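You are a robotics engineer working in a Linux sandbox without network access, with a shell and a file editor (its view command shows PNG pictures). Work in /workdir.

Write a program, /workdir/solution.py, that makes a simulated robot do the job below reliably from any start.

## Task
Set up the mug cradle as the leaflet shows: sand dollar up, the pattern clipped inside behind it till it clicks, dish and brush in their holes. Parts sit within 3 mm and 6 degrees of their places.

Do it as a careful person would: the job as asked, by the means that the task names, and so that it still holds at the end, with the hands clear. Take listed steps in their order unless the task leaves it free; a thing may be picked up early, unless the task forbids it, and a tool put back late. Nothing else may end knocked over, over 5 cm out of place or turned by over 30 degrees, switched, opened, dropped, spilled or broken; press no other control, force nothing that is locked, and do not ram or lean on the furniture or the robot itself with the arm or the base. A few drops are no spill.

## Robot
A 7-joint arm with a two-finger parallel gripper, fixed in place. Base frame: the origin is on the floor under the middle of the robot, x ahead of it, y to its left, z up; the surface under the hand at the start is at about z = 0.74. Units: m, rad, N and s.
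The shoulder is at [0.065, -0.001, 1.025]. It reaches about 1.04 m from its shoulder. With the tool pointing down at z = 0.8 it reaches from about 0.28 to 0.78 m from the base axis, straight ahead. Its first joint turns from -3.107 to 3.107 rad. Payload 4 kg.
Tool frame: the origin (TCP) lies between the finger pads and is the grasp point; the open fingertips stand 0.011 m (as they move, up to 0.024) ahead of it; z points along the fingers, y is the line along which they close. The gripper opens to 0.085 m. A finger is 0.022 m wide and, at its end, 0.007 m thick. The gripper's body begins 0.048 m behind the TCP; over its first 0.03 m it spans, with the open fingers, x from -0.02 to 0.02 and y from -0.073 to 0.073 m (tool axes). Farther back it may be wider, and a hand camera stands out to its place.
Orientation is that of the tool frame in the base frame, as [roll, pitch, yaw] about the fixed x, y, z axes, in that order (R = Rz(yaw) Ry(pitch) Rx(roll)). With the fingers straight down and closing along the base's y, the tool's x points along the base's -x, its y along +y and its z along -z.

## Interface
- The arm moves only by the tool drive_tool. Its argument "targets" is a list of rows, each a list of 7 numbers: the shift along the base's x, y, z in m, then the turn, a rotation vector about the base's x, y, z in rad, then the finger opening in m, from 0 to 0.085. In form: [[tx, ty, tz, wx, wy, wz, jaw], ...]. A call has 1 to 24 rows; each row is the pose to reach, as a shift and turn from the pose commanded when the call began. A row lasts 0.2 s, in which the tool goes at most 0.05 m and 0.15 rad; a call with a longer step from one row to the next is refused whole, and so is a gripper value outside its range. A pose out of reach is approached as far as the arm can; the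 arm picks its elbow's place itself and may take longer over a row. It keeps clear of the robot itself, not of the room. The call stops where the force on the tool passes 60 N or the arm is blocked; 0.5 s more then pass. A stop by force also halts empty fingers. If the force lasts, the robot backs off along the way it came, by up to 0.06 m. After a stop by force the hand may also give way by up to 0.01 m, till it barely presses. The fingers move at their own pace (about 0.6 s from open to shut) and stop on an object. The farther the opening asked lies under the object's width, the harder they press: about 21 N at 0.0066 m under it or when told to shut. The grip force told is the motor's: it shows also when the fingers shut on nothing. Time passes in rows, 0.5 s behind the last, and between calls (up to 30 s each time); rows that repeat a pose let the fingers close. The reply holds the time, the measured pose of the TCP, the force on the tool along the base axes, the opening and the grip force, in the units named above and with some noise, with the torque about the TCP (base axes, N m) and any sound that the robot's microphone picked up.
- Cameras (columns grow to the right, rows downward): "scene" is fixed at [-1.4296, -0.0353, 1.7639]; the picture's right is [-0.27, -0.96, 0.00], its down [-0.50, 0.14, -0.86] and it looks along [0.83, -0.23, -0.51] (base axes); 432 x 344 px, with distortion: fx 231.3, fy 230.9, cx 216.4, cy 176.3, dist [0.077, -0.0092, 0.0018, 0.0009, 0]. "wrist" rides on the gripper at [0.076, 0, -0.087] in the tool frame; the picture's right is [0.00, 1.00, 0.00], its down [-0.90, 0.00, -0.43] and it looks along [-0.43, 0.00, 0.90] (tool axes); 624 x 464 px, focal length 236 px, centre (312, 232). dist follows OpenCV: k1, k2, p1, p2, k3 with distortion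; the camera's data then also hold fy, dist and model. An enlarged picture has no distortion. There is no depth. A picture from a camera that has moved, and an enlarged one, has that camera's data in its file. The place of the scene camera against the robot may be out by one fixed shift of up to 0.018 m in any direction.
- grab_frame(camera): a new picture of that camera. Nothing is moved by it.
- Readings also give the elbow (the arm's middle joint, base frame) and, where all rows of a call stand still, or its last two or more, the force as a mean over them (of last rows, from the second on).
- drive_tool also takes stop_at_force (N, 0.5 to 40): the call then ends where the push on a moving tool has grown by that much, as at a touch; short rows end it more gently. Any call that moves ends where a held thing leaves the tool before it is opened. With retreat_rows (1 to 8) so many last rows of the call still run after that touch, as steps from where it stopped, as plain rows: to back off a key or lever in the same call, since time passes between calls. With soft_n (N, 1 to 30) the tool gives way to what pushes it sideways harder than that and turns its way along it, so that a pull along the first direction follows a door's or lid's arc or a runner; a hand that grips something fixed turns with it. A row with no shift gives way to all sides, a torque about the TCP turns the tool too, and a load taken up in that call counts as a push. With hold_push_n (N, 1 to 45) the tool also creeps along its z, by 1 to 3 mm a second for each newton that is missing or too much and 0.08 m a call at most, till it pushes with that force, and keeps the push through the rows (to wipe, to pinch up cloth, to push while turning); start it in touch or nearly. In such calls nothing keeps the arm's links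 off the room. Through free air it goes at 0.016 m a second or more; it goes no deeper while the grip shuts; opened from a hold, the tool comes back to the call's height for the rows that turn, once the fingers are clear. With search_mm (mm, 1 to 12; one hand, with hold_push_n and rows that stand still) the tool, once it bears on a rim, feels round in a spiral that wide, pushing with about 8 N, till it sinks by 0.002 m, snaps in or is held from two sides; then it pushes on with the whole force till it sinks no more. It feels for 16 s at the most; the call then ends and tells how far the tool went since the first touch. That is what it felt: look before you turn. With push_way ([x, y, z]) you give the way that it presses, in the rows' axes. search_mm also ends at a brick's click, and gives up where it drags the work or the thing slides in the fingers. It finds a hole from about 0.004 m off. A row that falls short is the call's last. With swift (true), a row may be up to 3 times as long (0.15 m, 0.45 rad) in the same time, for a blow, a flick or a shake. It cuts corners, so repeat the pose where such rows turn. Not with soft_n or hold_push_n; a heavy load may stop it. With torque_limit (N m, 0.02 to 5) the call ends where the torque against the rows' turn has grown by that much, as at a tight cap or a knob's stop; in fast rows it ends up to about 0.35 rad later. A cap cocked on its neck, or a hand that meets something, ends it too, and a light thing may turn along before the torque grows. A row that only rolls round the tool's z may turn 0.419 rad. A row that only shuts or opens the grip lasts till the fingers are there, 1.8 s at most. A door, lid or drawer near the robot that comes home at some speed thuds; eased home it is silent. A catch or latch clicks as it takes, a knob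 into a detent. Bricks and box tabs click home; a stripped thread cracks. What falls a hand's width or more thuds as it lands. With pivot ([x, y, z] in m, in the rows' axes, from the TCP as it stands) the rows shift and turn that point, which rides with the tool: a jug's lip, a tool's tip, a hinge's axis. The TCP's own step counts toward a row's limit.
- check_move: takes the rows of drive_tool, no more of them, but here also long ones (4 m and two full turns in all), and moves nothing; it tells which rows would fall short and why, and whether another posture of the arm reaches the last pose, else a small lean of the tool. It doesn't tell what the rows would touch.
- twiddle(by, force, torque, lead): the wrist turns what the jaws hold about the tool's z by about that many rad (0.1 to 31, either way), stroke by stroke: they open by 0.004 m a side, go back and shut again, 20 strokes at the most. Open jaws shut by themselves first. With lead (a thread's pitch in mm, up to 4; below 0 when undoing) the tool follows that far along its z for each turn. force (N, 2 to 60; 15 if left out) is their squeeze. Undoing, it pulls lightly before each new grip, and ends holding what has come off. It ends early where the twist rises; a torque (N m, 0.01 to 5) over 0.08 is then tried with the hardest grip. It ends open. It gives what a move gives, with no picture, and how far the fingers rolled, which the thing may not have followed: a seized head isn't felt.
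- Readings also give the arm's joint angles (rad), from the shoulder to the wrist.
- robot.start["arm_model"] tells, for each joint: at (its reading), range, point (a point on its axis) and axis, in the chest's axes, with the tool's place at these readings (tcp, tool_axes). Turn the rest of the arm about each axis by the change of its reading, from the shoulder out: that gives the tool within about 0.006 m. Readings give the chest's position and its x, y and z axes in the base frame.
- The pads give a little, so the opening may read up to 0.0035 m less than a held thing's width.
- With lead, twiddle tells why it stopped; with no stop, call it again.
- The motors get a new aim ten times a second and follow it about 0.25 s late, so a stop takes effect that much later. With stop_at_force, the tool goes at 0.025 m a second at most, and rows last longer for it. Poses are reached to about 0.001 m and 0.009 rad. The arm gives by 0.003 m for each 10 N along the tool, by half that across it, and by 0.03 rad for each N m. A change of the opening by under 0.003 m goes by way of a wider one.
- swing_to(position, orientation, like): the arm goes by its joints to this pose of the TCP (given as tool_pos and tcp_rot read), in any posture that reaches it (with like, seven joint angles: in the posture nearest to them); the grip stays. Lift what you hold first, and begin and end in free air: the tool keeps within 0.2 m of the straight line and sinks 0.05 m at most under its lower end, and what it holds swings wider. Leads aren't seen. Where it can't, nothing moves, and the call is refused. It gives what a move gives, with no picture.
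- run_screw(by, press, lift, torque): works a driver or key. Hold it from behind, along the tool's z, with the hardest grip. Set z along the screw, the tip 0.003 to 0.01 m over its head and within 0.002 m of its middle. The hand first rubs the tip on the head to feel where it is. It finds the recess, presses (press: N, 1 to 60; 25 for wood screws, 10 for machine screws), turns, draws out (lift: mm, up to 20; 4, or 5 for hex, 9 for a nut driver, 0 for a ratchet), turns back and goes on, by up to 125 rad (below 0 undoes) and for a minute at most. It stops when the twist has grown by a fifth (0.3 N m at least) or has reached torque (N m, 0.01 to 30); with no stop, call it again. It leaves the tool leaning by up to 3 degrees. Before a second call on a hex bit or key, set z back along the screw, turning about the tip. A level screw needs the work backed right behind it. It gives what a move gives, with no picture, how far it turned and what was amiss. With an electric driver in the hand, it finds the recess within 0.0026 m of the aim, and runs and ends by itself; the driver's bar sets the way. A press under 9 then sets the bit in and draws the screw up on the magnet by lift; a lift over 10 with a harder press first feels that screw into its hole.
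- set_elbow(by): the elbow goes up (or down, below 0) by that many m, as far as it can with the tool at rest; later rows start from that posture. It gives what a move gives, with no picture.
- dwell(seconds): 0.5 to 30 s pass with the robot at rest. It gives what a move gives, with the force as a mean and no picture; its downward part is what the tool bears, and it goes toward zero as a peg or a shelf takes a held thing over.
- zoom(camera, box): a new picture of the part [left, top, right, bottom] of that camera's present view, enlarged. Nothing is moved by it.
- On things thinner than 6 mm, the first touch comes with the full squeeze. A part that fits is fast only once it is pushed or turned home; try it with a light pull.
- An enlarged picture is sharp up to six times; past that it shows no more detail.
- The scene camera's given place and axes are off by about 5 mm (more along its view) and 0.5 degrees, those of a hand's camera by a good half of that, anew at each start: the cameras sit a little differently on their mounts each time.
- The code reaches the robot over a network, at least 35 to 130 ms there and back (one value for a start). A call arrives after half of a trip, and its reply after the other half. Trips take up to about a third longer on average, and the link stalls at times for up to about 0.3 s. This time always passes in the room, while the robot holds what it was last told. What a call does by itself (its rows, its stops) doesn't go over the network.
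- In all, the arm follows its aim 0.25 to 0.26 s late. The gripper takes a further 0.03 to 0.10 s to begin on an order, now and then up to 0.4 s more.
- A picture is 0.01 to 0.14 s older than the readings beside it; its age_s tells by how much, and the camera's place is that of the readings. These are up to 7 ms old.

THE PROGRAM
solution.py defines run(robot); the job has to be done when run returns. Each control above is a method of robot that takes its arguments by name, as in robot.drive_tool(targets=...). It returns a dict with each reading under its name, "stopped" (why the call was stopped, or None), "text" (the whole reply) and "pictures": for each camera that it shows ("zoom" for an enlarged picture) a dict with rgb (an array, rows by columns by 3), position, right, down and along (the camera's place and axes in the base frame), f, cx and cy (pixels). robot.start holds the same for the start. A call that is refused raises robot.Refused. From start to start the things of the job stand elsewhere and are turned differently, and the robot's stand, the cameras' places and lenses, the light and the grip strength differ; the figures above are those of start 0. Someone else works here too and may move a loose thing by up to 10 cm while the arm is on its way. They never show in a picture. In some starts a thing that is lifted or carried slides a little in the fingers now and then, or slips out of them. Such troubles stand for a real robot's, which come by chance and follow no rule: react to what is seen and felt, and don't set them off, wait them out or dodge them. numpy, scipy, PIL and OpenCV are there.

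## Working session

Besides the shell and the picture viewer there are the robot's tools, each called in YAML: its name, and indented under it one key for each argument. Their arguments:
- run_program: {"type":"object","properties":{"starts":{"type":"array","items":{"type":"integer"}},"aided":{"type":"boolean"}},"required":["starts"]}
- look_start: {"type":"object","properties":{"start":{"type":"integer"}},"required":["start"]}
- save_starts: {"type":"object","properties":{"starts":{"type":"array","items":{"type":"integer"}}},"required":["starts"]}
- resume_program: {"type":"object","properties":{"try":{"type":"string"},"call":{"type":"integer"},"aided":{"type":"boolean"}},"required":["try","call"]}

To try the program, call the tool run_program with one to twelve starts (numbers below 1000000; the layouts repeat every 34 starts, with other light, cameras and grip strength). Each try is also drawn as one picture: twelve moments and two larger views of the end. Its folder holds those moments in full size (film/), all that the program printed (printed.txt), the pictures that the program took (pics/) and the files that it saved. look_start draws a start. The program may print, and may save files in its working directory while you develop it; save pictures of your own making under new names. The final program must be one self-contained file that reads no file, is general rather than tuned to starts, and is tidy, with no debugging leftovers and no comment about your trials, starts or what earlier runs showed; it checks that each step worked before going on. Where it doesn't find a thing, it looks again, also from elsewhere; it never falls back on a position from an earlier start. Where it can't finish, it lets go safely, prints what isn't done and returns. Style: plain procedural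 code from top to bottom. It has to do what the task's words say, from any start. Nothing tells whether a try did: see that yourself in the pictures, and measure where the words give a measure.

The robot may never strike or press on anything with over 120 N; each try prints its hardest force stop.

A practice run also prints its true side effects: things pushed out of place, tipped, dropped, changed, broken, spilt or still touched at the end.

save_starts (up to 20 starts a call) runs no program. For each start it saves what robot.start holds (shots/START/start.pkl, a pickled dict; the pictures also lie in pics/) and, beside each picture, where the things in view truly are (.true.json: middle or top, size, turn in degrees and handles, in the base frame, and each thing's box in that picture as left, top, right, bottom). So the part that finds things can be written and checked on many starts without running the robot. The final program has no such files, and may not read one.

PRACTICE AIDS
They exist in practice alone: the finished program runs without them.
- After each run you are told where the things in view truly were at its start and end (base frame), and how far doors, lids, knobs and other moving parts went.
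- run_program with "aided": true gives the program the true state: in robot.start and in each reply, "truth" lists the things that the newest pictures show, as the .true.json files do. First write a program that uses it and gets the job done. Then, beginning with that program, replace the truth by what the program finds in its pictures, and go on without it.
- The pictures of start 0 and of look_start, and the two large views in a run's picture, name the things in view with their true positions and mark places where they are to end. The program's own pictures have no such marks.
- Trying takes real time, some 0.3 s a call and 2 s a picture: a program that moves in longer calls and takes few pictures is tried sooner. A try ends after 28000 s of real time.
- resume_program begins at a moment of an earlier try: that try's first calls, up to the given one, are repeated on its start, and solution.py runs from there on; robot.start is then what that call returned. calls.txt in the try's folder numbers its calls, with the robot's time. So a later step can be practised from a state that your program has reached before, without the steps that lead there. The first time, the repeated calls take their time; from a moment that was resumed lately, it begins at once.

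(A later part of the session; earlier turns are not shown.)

View /workdir/pics/a.png

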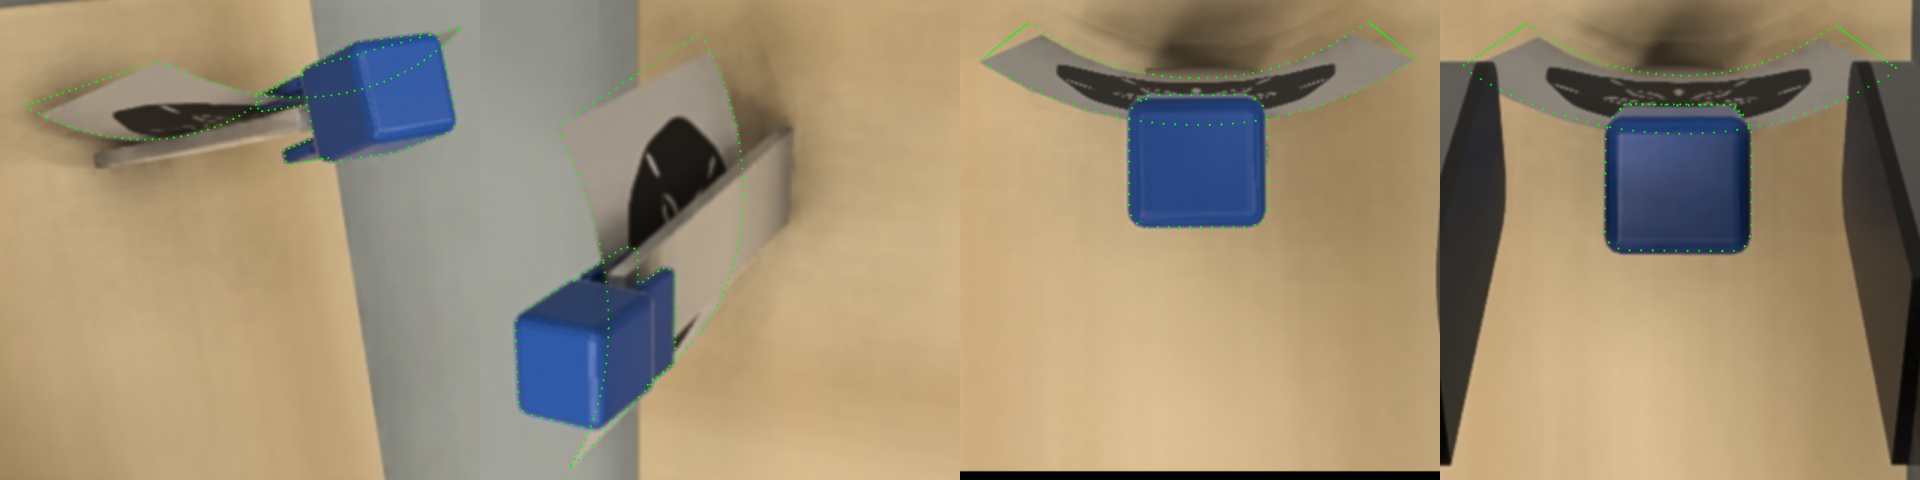

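```bash
cd /workdir && wc -l src/* && cat build.sh rec.py sub.py lg.sh && cat src/10_geometry.py src/20_models.py
```

```text
   98 src/10_geometry.py
   98 src/20_models.py
  154 src/30_arm.py
  144 src/40_camera.py
   77 src/50_base.py
  110 src/55_outline.py
   93 src/56_spot.py
  141 src/60_travel.py
  143 src/65_survey.py
  102 src/70_grips.py
  236 src/80_steps.py
 1396 total
#!/bin/bash
cd /workdir; cat src/[0-9]*.py "$@" rec.py > solution.py; python3 -c "import solution"

# ======== development recorder
import pickle as _pk, traceback as _tb, time as _time, sys as _sys
np.set_printoptions(precision=2,suppress=True,linewidth=200)
_LOG=[]; _VIEWS=[]; _TRUE={}; _TXT=[]
NAMES={'saddle':'notched saddle','peg':'red peg','dish':'paint dish','brush':'chubby blue brush','clip':'pattern clip','mug':'frosted glass mug'}
def pp(T): return f"{np.round(T[:3,3]*1000,1)} {np.round(Rotation.from_matrix(T[:3,:3]).as_euler('xyz',degrees=True),1)}"
def dbg(*a): _TXT.append(f"[c{len(_LOG)} v{len(_VIEWS)-1}] "+' '.join(pp(x) if isinstance(x,np.ndarray) and x.shape==(4,4) else (f'{x:.4g}' if isinstance(x,(float,np.floating)) else str(x)) for x in a))
class _Rec:
    def __init__(s,r): s.r=r; s.start=r.start; s.Refused=r.Refused
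    def __getattr__(s,n):
        f=getattr(s.r,n)
        def g(**k):
            who='/'.join(x.name for x in _tb.extract_stack()[-5:-1])
            try: r=f(**k)
            except s.Refused as e:
                _LOG.append(f'{len(_LOG)+1} {n} REFUSED {e} {who}'); dbg('REFUSED',n,e); raise
            o={a:b for a,b in k.items() if a not in('targets','like','position','orientation')}
            L=f"{len(_LOG)+1} {n[:5]} {len(k.get('targets',[]))} {o or ''} "
            if 'tool_pos' in r:
                known=('t:','tool_pos','tcp_rot','contact_force','wrist_torque','opening','grip_force','joint angles','elbow','chest','truth','joints allow')
                extra=[l for l in r['text'].split('\n') if not l.startswith(known)]
                L+=f"t{r['t']} p{r['tool_pos']} F{r['contact_force']} M{r['wrist_torque']} o{r['opening']} g{r['grip_force']} q{np.round(r['joint angles'],1)} {r['stopped'] or ''} {extra or ''}"
                snd=[l for l in extra if any(w in l for w in ('heard','left','reach','slid'))]
                if snd: dbg('   !',snd)
            elif any(w in r['text'] for w in ('sound','click','thud','heard')): dbg('   !!',r['text'][:300])
            if r.get('truth'): _TRUE['now']=r['truth']; _TRUE.setdefault('all',[]).append((len(_LOG)+1,r['truth']))
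            _LOG.append(L+' '+who); return r
        return g
_mv=make_view
def make_view(picture,tool,opening):
    _VIEWS.append(dict(png=cv2.imencode('.png',picture['rgb'])[1],pic={k:v for k,v in picture.items() if k!='rgb'},tool=tool,opening=opening,call=len(_LOG),truth=_TRUE.get('now'),who=[x.name for x in _tb.extract_stack()[-6:-2]],state=_pk.dumps({k:v for k,v in state.items() if k!='views'})))
    v=_mv(picture,tool,opening); v['id']=len(_VIEWS)-1; return v
_run=run
def run(robot):
    try: _run(_Rec(robot))
    except Exception: dbg(_tb.format_exc()); print('CRASH',_tb.format_exc()[-200:])
    finally:
        open('log.txt','w').write('\n'.join(_LOG)+'\n'); open('dbg.txt','w').write('\n'.join(_TXT)+'\n'); _pk.dump(_VIEWS,open('views.pkl','wb'))
import re
def sub(f,a,b):
    f='/workdir/src/'+[x for x in __import__('os').listdir('/workdir/src') if x.startswith(f)][0]
    s=open(f).read(); assert s.count(a)==1,(f,a,s.count(a)); open(f,'w').write(s.replace(a,b))
def fn(name,new=''):
    "replace (or delete) a top-level function"
    import glob
    for f in glob.glob('/workdir/src/*.py'):
        s=open(f).read(); m=re.search(r'^(@cache\n)?def '+name+r'\(.*?(?=^\S|\Z)',s,re.S|re.M)
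        if m:
            open(f,'w').write(s[:m.start()]+(new.strip('\n')+'\n\n\n' if new else '')+s[m.end():]); return
    raise KeyError(name)
#!/bin/bash
# lg.sh RUN [exclude-regex]
grep -Ev "${2:-travel|detect|track base|look at|lower|first sight}" /workdir/runs/$1*/dbg.txt | sed -E 's/  */ /g; s/\[ /[/g; s/ \]/]/g; s/-0\.([] ])/0\1/g; s/([0-9])\.([] ])/\1\2/g' | cut -c1-${3:-150}
"""Sets up the glass painting cradle: saddles, pegs, mug, pattern clip, dish and brush.

Poses are 4 x 4 matrices in the robot's base frame; lengths are in metres.
"""
from functools import cache

import cv2
import numpy as np
from scipy.ndimage import gaussian_filter1d
from scipy.spatial import ConvexHull
from scipy.spatial.transform import Rotation

MM = 0.001
DEG = np.pi / 180
X, Y, Z = np.eye(3)
TABLE = 0.74
WIDE = 0.085

state = {}


class Trouble(Exception):
    """A step did not work out."""


# ---------------------------------------------------------------- geometry

def unit(v):
    return v / (np.linalg.norm(v, axis=-1, keepdims=True) + 1e-12)


def ramp(value, low, high):
    return np.clip((value - low) / (high - low), 0, 1)


def shift(v):
    pose = np.eye(4)
    pose[:3, 3] = v
    return pose


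def turn(rotvec):
    pose = np.eye(4)
    pose[:3, :3] = cv2.Rodrigues(np.asarray(rotvec, float))[0]
    return pose


def rotvec_of(pose):
    return Rotation.from_matrix(pose[:3, :3]).as_rotvec()


def frame(origin, z, x):
    """The pose at origin with the given z axis and its x axis as near to x as can be."""
    z = unit(np.asarray(z, float))
    x = unit(x - z * (x @ z))
    pose = shift(origin)
    pose[:3, :3] = np.column_stack([x, np.cross(z, x), z])
    return pose


def inverse(pose):
    return np.linalg.inv(pose)


def apply(pose, points):
    return np.asarray(points) @ pose[:3, :3].T + pose[:3, 3]


def heading(angle):
    return np.stack([np.cos(angle), np.sin(angle), np.zeros_like(angle)], -1)


def bearing(v):
    return np.arctan2(v[1], v[0])


def angle_between(a, b):
    return np.arccos(np.clip(unit(a) @ unit(b), -1, 1))


def gap(a, b):
    """Distance and angle between two poses."""
    return np.linalg.norm(a[:3, 3] - b[:3, 3]), np.linalg.norm(rotvec_of(inverse(a) @ b))


def ring(radius, z, count=36):
    return heading(np.arange(count) * 2 * np.pi / count) * radius + Z * z


def box(xs, ys, zs):
    return np.array([[x, y, z] for x in xs for y in ys for z in zs], float)


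def lathe(profile):
    """The points of a round convex body from (radius, height) pairs in mm."""
    return np.vstack([ring(r, z) for r, z in profile]) * MM


# ---------------------------------------------------------------- the kit

KINDS = {"rear saddle": "saddle", "front saddle": "saddle", "foot peg": "peg", "handle peg": "peg",
         "mug": "mug", "clip": "clip", "dish": "dish", "brush": "brush", "clip stand": "stand"}
STEPS = list(KINDS)[:-1]

# The cradle's frame lies in the middle of the base's top face; the mug's mouth faces +x.
BASE_HALF = np.array([134.6, 104.6]) * MM
BASE_THICK = 20 * MM
BOARD_THICK = 18 * MM
STAND_HEIGHT = 98.3 * MM
WOOD = np.array([213, 165, 112])
HOLE_DEPTH = 10 * MM
SLOT_HALF = np.array([6.7, 60.6]) * MM
HOLES = {name: np.array([x, y, 0]) * MM for name, x, y in (
    ("rear saddle", -52, -12), ("front saddle", -0.1, -12), ("foot peg", -92, -12),
    ("handle peg", -17.6, 77.5), ("dish", 87.8, -49.9), ("brush", 97.8, 60))}
BORES = {"peg": 8.6 * MM, "dish": 25.7 * MM, "brush": 6.8 * MM}

# The mug's frame lies in its foot, with x to the handle and y to the sand dollar.
RIM_RADIUS = 54.4 * MM
MUG_HEIGHT = 94.3 * MM
TAPER = 5 * DEG
HANDLE = np.array([[x, 0, z] for x, z in ((57, 80), (65, 83), (75, 84), (84, 78), (90, 67), (89.5, 55),
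                                          (85, 44), (77, 35), (67, 29), (55, 25))]) * MM
# Half of the sand dollar's outline: the way round the wall, and the depth under the rim.
EMBLEM = np.array([(0, 58), (7, 55.3), (14, 50), (20, 42.5), (21.2, 38), (20.5, 29), (17.5, 22), (14, 16.5)]) * MM

# The clip's frame lies under its block, with y to the card's hollow side; this is its place on the mug.
CLIP_SEAT = shift([0, RIM_RADIUS, MUG_HEIGHT]) @ turn(Z * np.pi)
# It goes on a little high and tipped, so that its card guides the rim in between its legs.
CLIP_ENTRY = shift(-Y * 2.2 * MM) @ turn(X * 3 * DEG)
SEATS = {name: shift(middle - Z * HOLE_DEPTH) for name, middle in HOLES.items()}
SEATS["mug"] = frame(np.array([-82.7, -12, 72.4]) * MM, [np.cos(7 * DEG), 0, np.sin(7 * DEG)], Y)
SEATS["clip"] = SEATS["mug"] @ CLIP_SEAT

# Each shape is a list of convex pieces, with z up as the part stands on its board.
HORN = np.array([[x, y, z] for x in (-5.9, 5.9)
                 for y, z in ((0, 0), (59.7, 0), (59.7, 66.5), (52.1, 66.5), (0, 14.3))]) * MM
BLOCK = np.vstack([(np.array([6, 5.4, 7]) + 2 * unit(box((0, 1), (0, 1), (0, 1))[1:])) * corner + Z * 9
                   for corner in box((-1, 1), (-1, 1), (-1, 1))]) * MM
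SHAPES = {
    "saddle": [HORN, HORN * [1, -1, 1]],
    "peg": [lathe([(6.3, 0), (7.9, 1.6), (7.9, 81), (6.3, 82.6)])],
    "mug": [lathe([(30, 0), (44, 9), (49.5, 22), (56, 94.3)]), np.vstack([HANDLE + Y * 5 * MM, HANDLE - Y * 5 * MM])],
    "clip": [BLOCK, box((-7.5, 7.5), (-5.5, -3.3), (1, -9.3)) * MM, box((-7.5, 7.5), (4, 6.4), (1, -14.6)) * MM],
    "dish": [lathe([(25, 0), (25, 24)])],
    "brush": [lathe([(6, 0), (6, 85), (5.5, 102)]), lathe([(4, 124), (4.7, 133), (3.6, 142), (0.6, 150)])],
    "stand": [box((-12, 12), (-2, 2), (0, -80)) * MM],
}
# These pieces take up room but are not of the part's colour.
TRIMS = {"clip": [np.vstack([box((-28, 28), (11, 16), (-4, -62)), box((-8, 8), (3,), (-4, -62))]) * MM],
         "brush": [lathe([(5.4, 102), (4.4, 124)])]}
WIDTHS = {"saddle": 12 * MM, "peg": 16 * MM, "mug": 6 * MM, "clip": 16 * MM, "dish": 50 * MM, "brush": 12 * MM}
OPENINGS = {"saddle": 0.036, "peg": 0.045, "mug": 0.025, "clip": 0.04, "dish": 0.072, "brush": 0.045}
# How many turns about its z leave a part looking the same.
SYMMETRY = {"saddle": 2, "peg": 18, "mug": 1, "clip": 1, "dish": 18, "brush": 18}
# How a loose part may rest: the height of its frame over the table, and its tilt about x.
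RESTS = {kind: [shift(Z * height * MM) @ turn(X * tilt * DEG) for height, tilt in rests] for kind, rests in {
    "saddle": [(6, 0), (18, 0)], "peg": [(6, 0), (18, 0)], "brush": [(6, 0), (18, 0)], "mug": [(18, 0), (0, 0)],
    "dish": [(18, 0), (10, 0), (0, 0)], "clip": [(98.2, -5.7), (79.4, 2), (61.4, 2)]}.items()}


def body(kind):
    return SHAPES[kind] + TRIMS.get(kind, [])


def depth_outside(pieces, points):
    """How far points lie outside a shape; below zero inside it."""
    planes = [ConvexHull(piece).equations for piece in pieces]
    return np.min([(points @ p[:, :3].T + p[:, 3]).max(1) for p in planes], 0)


def lattice(pieces, spacing, margin):
    """Evenly spaced points through the box round a shape."""
    low, high = np.vstack(pieces).min(0) - margin, np.vstack(pieces).max(0) + margin
    return box(*[np.linspace(a, b, int((b - a) / spacing) + 2) for a, b in zip(low, high)])


@cache
def surface_points(kind):
    """Points spread over a part, to keep the arm clear of it."""
    points = lattice(body(kind), 9 * MM, 0)
    return np.vstack([points[abs(depth_outside(body(kind), points) + 2 * MM) < 2.5 * MM]]
                     + [piece[::3] if len(piece) > 30 else piece for piece in body(kind)])


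def emblem_edges(radius):
    """Points round the sand dollar on a wall with that radius at the rim, and directions out of it."""
    steps = np.arange(0.1, len(EMBLEM) - 1, 0.2)
    half = np.column_stack([np.interp(steps, np.arange(len(EMBLEM)), column) for column in EMBLEM.T])
    way, depth = np.vstack([half[::-1] * [-1, 1], half]).T
    radius = radius - depth * TAPER
    facing = heading(np.pi / 2 - way / radius)
    points = facing * radius[:, None] + Z * (MUG_HEIGHT - depth[:, None])
    return points, unit(np.cross(facing, np.gradient(points, axis=0))), facing
```

```bash
cd /workdir && cat src/30_arm.py src/40_camera.py src/50_base.py
```

```text
# ---------------------------------------------------------------- the arm

def forward(joints):
    """The tool's pose, and a point on each joint's axis with that axis."""
    model = state["arm"]
    chain, points, axes = state["chest"], [], []
    for point, axis, angle in zip(model["point"], model["axis"], joints - model["at"]):
        points.append(apply(chain, point))
        axes.append(chain[:3, :3] @ axis)
        link = turn(axis * angle)
        link[:3, 3] = point - link[:3, :3] @ point
        chain = chain @ link
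    return chain @ model["tool"], np.array(points), np.array(axes)


def solve_joints(pose, seed):
    """Joint angles near the seed that reach the pose, or None."""
    low, high = state["arm"]["range"].T
    weight = np.array([1, 1, 0.4, 1, 1, 1, 1])
    joints = np.array(seed, float)
    for _ in range(40):
        tool, points, axes = forward(joints)
        error = np.r_[pose[:3, 3] - tool[:3, 3], 0.3 * rotvec_of(pose @ inverse(tool))]
        if np.linalg.norm(error) < 0.3 * MM:
            return joints
        jacobian = np.vstack([np.cross(axes, tool[:3, 3] - points).T, 0.3 * axes.T]) * weight
        step = weight * (jacobian.T @ np.linalg.solve(jacobian @ jacobian.T + 1e-4 * np.eye(6), error))
        joints = np.clip(joints + step * min(1, 0.5 / abs(step).max()), low + 0.08, high - 0.08)
    return None


def strain(joints):
    """How near a posture is to the joints' ends, a low elbow or a straight wrist."""
    low, high = state["arm"]["range"].T
    return np.sum(((2 * joints - low - high) / (high - low)) ** 8) + joints[2] ** 2 + np.exp(-(joints[5] / 0.3) ** 2)


def postures(pose):
    """The elbow-up postures that reach a pose, the easiest first."""
    wrist = pose[:3, 3] - 0.31 * pose[:3, 2] - state["shoulder"]
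    bend = np.arccos(np.clip((wrist @ wrist - 0.421 ** 2 - 0.314 ** 2) / (2 * 0.421 * 0.314), -0.8, 0.98))
    lean = angle_between(wrist, Z) - np.arctan2(0.314 * np.sin(bend), 0.421 + 0.314 * np.cos(bend))
    seed = np.array([bearing(wrist), lean, 0, bend, 0, 0, 0])
    tool, _, axes = forward(seed)
    local = frame(np.zeros(3), axes[4], np.cross(axes[5], axes[4]))
    a, b, c = Rotation.from_matrix((inverse(local) @ pose @ inverse(tool) @ local)[:3, :3]).as_euler("ZYZ")
    c *= np.sign(axes[4] @ axes[6])
    found = []
    for angles in ([a, b, c], [a + np.pi, -b, c + np.pi]):
        seed[4:] = (np.array(angles) + np.pi) % (2 * np.pi) - np.pi
        joints = solve_joints(pose, seed)
        if joints is not None:
            found.append(joints)
    return sorted(found, key=strain)


def eased(tool):
    """The pose, leaned about its TCP as far as is needed to keep the elbow bent."""
    axis = unit(np.cross(Z, tool[:3, :3].T @ (tool[:3, 3] - state["shoulder"])))
    for _ in range(25):
        if np.linalg.norm(apply(tool, -0.31 * Z) - state["shoulder"]) > 0.724:
            tool = tool @ turn(axis * DEG)
    return tool


def note(reply):
    """Keeps the readings of a reply."""
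    tool = shift(reply["tool_pos"])
    tool[:3, :3] = Rotation.from_euler("xyz", reply["tcp_rot"]).as_matrix()
    state.update(tool=tool, joints=np.array(reply["joint angles"]), opening=reply["opening"],
                 force=np.array(reply["contact_force"]))
    return reply


def check_hold(reply):
    name = state["held"]
    if name and reply["opening"] < WIDTHS[KINDS[name]] * 0.5:
        state["seen"][name] = state["tool"] @ state["grip"]
        state["lost"].add(name)
        state["held"] = None
        raise Trouble(f"the {name} slipped out of the fingers")


def point_of_stop(poses):
    """The commanded pose after a stop: on the line of the rows, as far along as the tool got."""
    fine = [pose for a, b in zip(poses, poses[1:]) for pose in line(a, b, 0.5 * MM)]
    nearest = min(fine, key=lambda pose: gap(pose, state["tool"]) @ np.array([1, 0.1]))
    return nearest if gap(nearest, state["tool"]) @ np.array([1, 0.1]) < 4 * MM else state["tool"]


def drive(robot, poses, **options):
    """Drives the tool through the poses, one to a row; ends early where a call is stopped."""
    for first in range(0, len(poses), 24):
        part, aim = poses[first:first + 24], state["aim"]
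        rows = [np.r_[p[:3, 3] - aim[:3, 3], rotvec_of(p @ inverse(aim)), state["jaw"]].tolist() for p in part]
        reply = note(robot.drive_tool(targets=rows, **options))
        astray = reply["stopped"] or "out of reach" in reply["text"]
        state["aim"] = point_of_stop([aim] + part) if astray else part[-1]
        check_hold(reply)
        if astray:
            break
    return reply


def line(start, end, step=0.04):
    """Poses along the straight way from start to end."""
    distance, angle = gap(start, end)
    count = max(1, int(np.ceil(max(distance / step, angle / 0.13))))
    twist = rotvec_of(inverse(start) @ end)
    return [shift((end[:3, 3] - start[:3, 3]) * k) @ start @ turn(twist * k) for k in np.arange(1, count + 1) / count]


def move(robot, pose, step=0.04, **options):
    return drive(robot, line(state["aim"], pose, step), **options)


def arrive(robot, pose, step=0.02):
    """Moves in free air and lets the arm come to rest."""
    return drive(robot, line(state["aim"], pose, step) + [pose] * 2)


def feel(robot, pose, force=5, step=0.005):
    """Moves until the pose is reached or something is touched; tells whether it was."""
    return bool(move(robot, pose, step, stop_at_force=force)["stopped"])


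def true_aim(pose):
    """The pose to ask for so that the tool, with the error that it has now, reaches one close by."""
    return state["aim"] @ inverse(state["tool"]) @ pose


def set_jaw(robot, opening, rows=2):
    state["jaw"] = opening
    return drive(robot, [state["aim"]] * rows)


def begin(robot):
    start = robot.start
    model = {key: np.array(start["arm_model"][key], float) for key in ("at", "range", "point", "axis", "tcp", "tool_axes")}
    model["axis"] = unit(model["axis"])
    model["tool"] = frame(model["tcp"], model["tool_axes"][2], model["tool_axes"][0])
    axes = np.array(start["chest axes"], float)
    state.clear()
    state.update(arm=model, chest=frame(start["chest position"], axes[2], axes[0]), jaw=WIDE, table=TABLE,
                 seen={}, lost=set(STEPS), held=None, clicked=False)
    state["shoulder"] = apply(state["chest"], [*model["point"][0, :2], model["point"][1, 2]])
    note(start)
    state["aim"] = state["tool"]
    picture = start["pictures"].get("wrist") or robot.grab_frame(camera="wrist")["pictures"]["wrist"]
    state["lens"] = {"f": picture["f"], "centre": np.array([picture["cx"], picture["cy"]]),
                     "size": np.array(picture["rgb"].shape[1::-1])}
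    state["eye"] = inverse(state["tool"]) @ frame(picture["position"], picture["along"], np.array(picture["right"]))


# ---------------------------------------------------------------- the hand camera

def project(view, points, eye=None):
    """Where points of the base frame lie in a picture."""
    local = apply(inverse(view["tool"] @ (state["eye"] if eye is None else eye)), points)
    return view["f"] * local[..., :2] / np.maximum(local[..., 2:], 0.005) + view["centre"]


def on_level(view, pixels, height):
    """Where the rays through the pixels meet a level plane."""
    camera = view["tool"] @ state["eye"]
    flat = (np.asarray(pixels, float) - view["centre"]) / view["f"]
    rays = flat @ camera[:3, :2].T + camera[:3, 2]
    return camera[:3, 3] + rays * (height - camera[2, 3]) / np.minimum(rays[..., 2:], -1e-3)


def sample(image, pixels):
    pixels = pixels.astype(np.float32)
    return cv2.remap(image, pixels[..., 0], pixels[..., 1], cv2.INTER_LINEAR)


def silhouette(view, pieces, pose):
    """The mask that convex pieces cover in a picture."""
    mask = np.zeros(view["rgb"].shape[:2], np.uint8)
    for piece in pieces:
        pixels = np.clip(project(view, apply(pose, piece)), -1e4, 1e4)
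        cv2.fillConvexPoly(mask, cv2.convexHull(np.round(pixels * 8).astype(np.int32)), 1, shift=3)
    return mask


def fingertip(opening):
    """How far the fingertips stand ahead of the TCP."""
    return -0.033 + np.sqrt(0.057 ** 2 - (opening / 2 - 0.006) ** 2)


def hand_pieces(opening):
    half, tip = opening / 2, fingertip(opening)
    pad = box((-0.012, 0.012), (half - 0.0005, half + 0.012), (tip - 0.04, tip + 0.001))
    link = np.vstack([box((-0.016, 0.016), (half, half + 0.03), (tip - 0.036,)),
                      box((-0.021, 0.021), (half - 0.003, half + 0.034), (tip - 0.048,)),
                      box((-0.021, 0.021), (0.005, 0.075), (-0.085,))])
    palm = box((-0.03, 0.03), (-0.035, 0.035), (-0.09, -0.06))
    return [pad, pad * [1, -1, 1], link, link * [1, -1, 1], palm]


def make_view(picture, tool, opening):
    view = {"rgb": cv2.GaussianBlur(picture["rgb"].astype(np.float32), (0, 0), 0.7), "tool": tool,
            "f": picture["f"], "centre": np.array([picture["cx"], picture["cy"]]) - 0.5}
    view["free"] = 1 - silhouette(view, hand_pieces(opening), tool).astype(np.float32)
    return view


def snap(robot, points=None):
    """Takes a picture with the hand camera, enlarged round the points if any are given."""
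    if points is None:
        picture = robot.grab_frame(camera="wrist")["pictures"]["wrist"]
    else:
        size = state["lens"]["size"]
        pixels = np.clip(project({**state["lens"], "tool": state["tool"]}, points), 0, size)
        half = size / 2 * np.clip(np.max((np.ptp(pixels, axis=0) + 12) / size), 0.2, 1)
        middle = np.clip((pixels.min(0) + pixels.max(0)) / 2, half, size - half)
        window = [int(round(v)) for v in (*(middle - half), *(middle + half))]
        picture = robot.zoom(camera="wrist", box=window)["pictures"]["zoom"]
    return make_view(picture, state["tool"], state["opening"])


def uncovered(view, skip=()):
    """The view with all known things masked out, but for the named ones."""
    poses = {**state["seen"], **({state["held"]: view["tool"] @ state["grip"]} if state["held"] else {})}
    hidden = np.zeros(view["free"].shape, np.uint8)
    for name, pose in poses.items():
        if name not in skip and name not in state["lost"] and apply(inverse(view["tool"] @ state["eye"]), pose[:3, 3])[2] > 0.04:
            hidden |= silhouette(view, body(KINDS[name]), pose)
    return {**view, "free": view["free"] * (1 - hidden)}


def image_normals(view, points, tangents, outward):
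    """The pixels of edge points, and the edges' outward normals in the picture."""
    pixels = project(view, points)
    normals = unit(project(view, points + 1e-4 * tangents) - pixels)[:, ::-1] * [1, -1]
    side = np.sum(normals * (project(view, points + 1e-4 * outward) - pixels), 1)
    return pixels, normals * np.where(side < 0, -1, 1)[:, None]


def search_edges(view, points, pixels, normals, reach, response, least):
    """Looks along each normal for the peak of a response; gives the matches as a dict."""
    if not len(points):
        return {"view": view, "points": points, "normals": normals, "visible": 0, "pixels": pixels}
    offsets = np.arange(-reach - 4, reach + 4.01, 0.25)
    track = pixels[:, None] + offsets[None, :, None] * normals[:, None]
    score = response(track)[:, 16:-16]
    offsets = offsets[16:-16]
    peak = np.argmax(score * (1 - 0.4 * (offsets / reach) ** 2), 1)
    rows = np.arange(len(peak))
    for _ in range(4):
        peak = np.clip(peak, 1, len(offsets) - 2)
        around = score[rows[:, None], peak[:, None] + [-1, 0, 1]]
        summit, peak = peak, peak + np.argmax(around, 1) - 1
    before, at, after = around.T
    found = offsets[summit] + 0.125 * (after - before) / np.maximum(2 * at - before - after, 1e-6)
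    visible = sample(view["free"], track[:, 8:-8]).min(1) > 0.99
    good = visible & (at > least) & (summit == peak)
    return {"view": view, "points": points[good], "normals": normals[good], "visible": int(visible.sum()),
            "pixels": (pixels + found[:, None] * normals)[good]}


def match_edges(view, pose, edges, colour, reach):
    """Matches edges, given as points, directions in which a colour grows, and the normals of their faces."""
    points, outward, facing = edges
    outward, facing = outward @ pose[:3, :3].T, facing @ pose[:3, :3].T
    pixels, normals = image_normals(view, apply(pose, points), np.cross(outward, facing), outward)

    def growth(track):
        return 4 * gaussian_filter1d(sample(view["rgb"], track) @ colour, 1.6, axis=1, order=1)

    return search_edges(view, points, pixels, normals, reach, growth, 3)


def misfit(matches, pose, eye=None):
    """How far, in pixels, the model's edges lie from the matched ones."""
    return np.concatenate([np.sum((project(m["view"], apply(pose, m["points"]), eye) - m["pixels"]) * m["normals"], 1)
                           for m in matches])


def robust_fit(residual, values, spread, scale):
    """Gauss-Newton with outlier weights; spread is how far each value may be expected from zero."""
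    for _ in range(5):
        error = residual(values)
        jacobian = np.column_stack([(residual(values + 1e-5 * e) - error) / 1e-5 for e in np.eye(len(values))]) * spread
        weight = 0.25 / (scale ** 2 + error ** 2)
        normal = jacobian.T @ (jacobian * weight[:, None]) + np.eye(len(values))
        values = values - spread * np.linalg.solve(normal, jacobian.T @ (weight * error) + values / spread)
    return values


def nudge(values):
    return shift(values[:3]) @ turn(values[3:6])


def agreement(matches, pose, within=1.0):
    """The share of the visible model edges that were found where the pose puts them."""
    return np.sum(abs(misfit(matches, pose)) < within) / max(sum(m["visible"] for m in matches), 20)


# ---------------------------------------------------------------- finding the cradle base

def rectangle_edges(middle, half, spacing):
    points, normals = [], []
    for across, along, (a, b) in ((X, Y, half), (Y, X, half[::-1])):
        for side in (-1, 1):
            for t in np.linspace(-b + 3 * MM, b - 3 * MM, max(5, int(2 * b / spacing))):
                points.append(middle + side * a * across + t * along)
                normals.append(side * across)
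    return np.array(points), np.array(normals)


@cache
def base_edges():
    """The edges of the base's top face, with directions towards the bright wood."""
    points, normals = rectangle_edges(np.zeros(3), BASE_HALF, 8 * MM)
    edges = [(points, -normals)]
    for name, middle in HOLES.items():
        bore = BORES.get(KINDS[name])
        edges.append((middle + ring(bore, 0, 24), ring(1, 0, 24)) if bore else rectangle_edges(middle, SLOT_HALF, 5 * MM))
    return np.vstack([e[0] for e in edges]), np.vstack([e[1] for e in edges]), Z


def level_grid(middle, half, cell):
    steps = np.arange(-round(half / cell), round(half / cell) + 1) * cell
    return middle + steps[None, :, None] * X + steps[:, None, None] * Y


def woodiness(rgb):
    return ramp((rgb[..., 0] - rgb[..., 2]) / (rgb[..., 0] + 10), 0.15, 0.3)


def spot_base(view):
    """The likeliest pose of the base in a picture, and its score up to 1."""
    cell, half = 2.5 * MM, 72
    middle = on_level(view, [view["rgb"].shape[1] / 2, view["rgb"].shape[0] / 3], state["table"] + BASE_THICK)
    ground = level_grid(middle, 0.55, cell)
    pixels = project(view, ground)
    rgb, free = sample(view["rgb"], pixels), sample(view["free"], pixels) > 0.99
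    wood = woodiness(rgb) * free
    disc = cv2.getStructuringElement(cv2.MORPH_ELLIPSE, (11, 11))
    grey = rgb[..., :2].mean(2)
    closed = cv2.morphologyEx(grey, cv2.MORPH_CLOSE, disc)
    dark = np.clip((closed - grey) / (closed + 10), 0, 0.3) * cv2.morphologyEx(wood, cv2.MORPH_CLOSE, disc) * free
    x, y = np.meshgrid(*[np.arange(-half, half + 1) * cell] * 2)
    face = ((abs(x) < BASE_HALF[0]) & (abs(y) < BASE_HALF[1])).astype(np.float32)
    cuts = np.zeros_like(face)
    for name, (a, b, _) in HOLES.items():
        if KINDS[name] == "saddle":
            cuts += (abs(x - a) < SLOT_HALF[0]) & (abs(y - b) < SLOT_HALF[1])
        elif name != "dish":
            cuts += 3 * (np.hypot(x - a, y - b) < BORES[KINDS[name]])
    cuts = (cuts / cuts.sum() - face / face.sum()) / 0.3
    best = (-1, None)
    for degrees in range(0, 360, 4):
        spin = cv2.getRotationMatrix2D((half, half), -degrees, 1)
        score = (cv2.matchTemplate(dark, cv2.warpAffine(cuts, spin, cuts.shape), cv2.TM_CCORR)
                 * cv2.matchTemplate(wood, cv2.warpAffine(face / face.sum(), spin, cuts.shape), cv2.TM_CCORR))
        _, top, _, (column, row) = cv2.minMaxLoc(score)
        if top > best[0]:
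            best = (top, shift(ground[row + half, column + half]) @ turn(Z * degrees * DEG))
    return best[1], best[0]


def fit_base(views, pose, reaches=(6, 4, 2, 1.5), calibrate=False):
    """Refines the base's pose; with calibrate also its height and the camera's place on the hand."""
    spread = np.r_[0.02, 0.02, 0.1 * MM if calibrate else 1e-6, 1e-6, 1e-6, 0.1,
                   np.repeat([4 * MM, 0.01], 3) * (1 if calibrate else 1e-4)]
    values, eye = np.zeros(12), state["eye"]
    for reach in reaches:
        matches = [match_edges(view, pose @ nudge(values), base_edges(), [0.8, 0.4, -0.2], reach) for view in views]
        values = robust_fit(lambda v: misfit(matches, pose @ nudge(v), eye @ nudge(v[6:])), values, spread, reach / 5)
        if calibrate:
            state["eye"] = eye @ nudge(values[6:])
    return pose @ nudge(values), agreement(matches, pose @ nudge(values))
```

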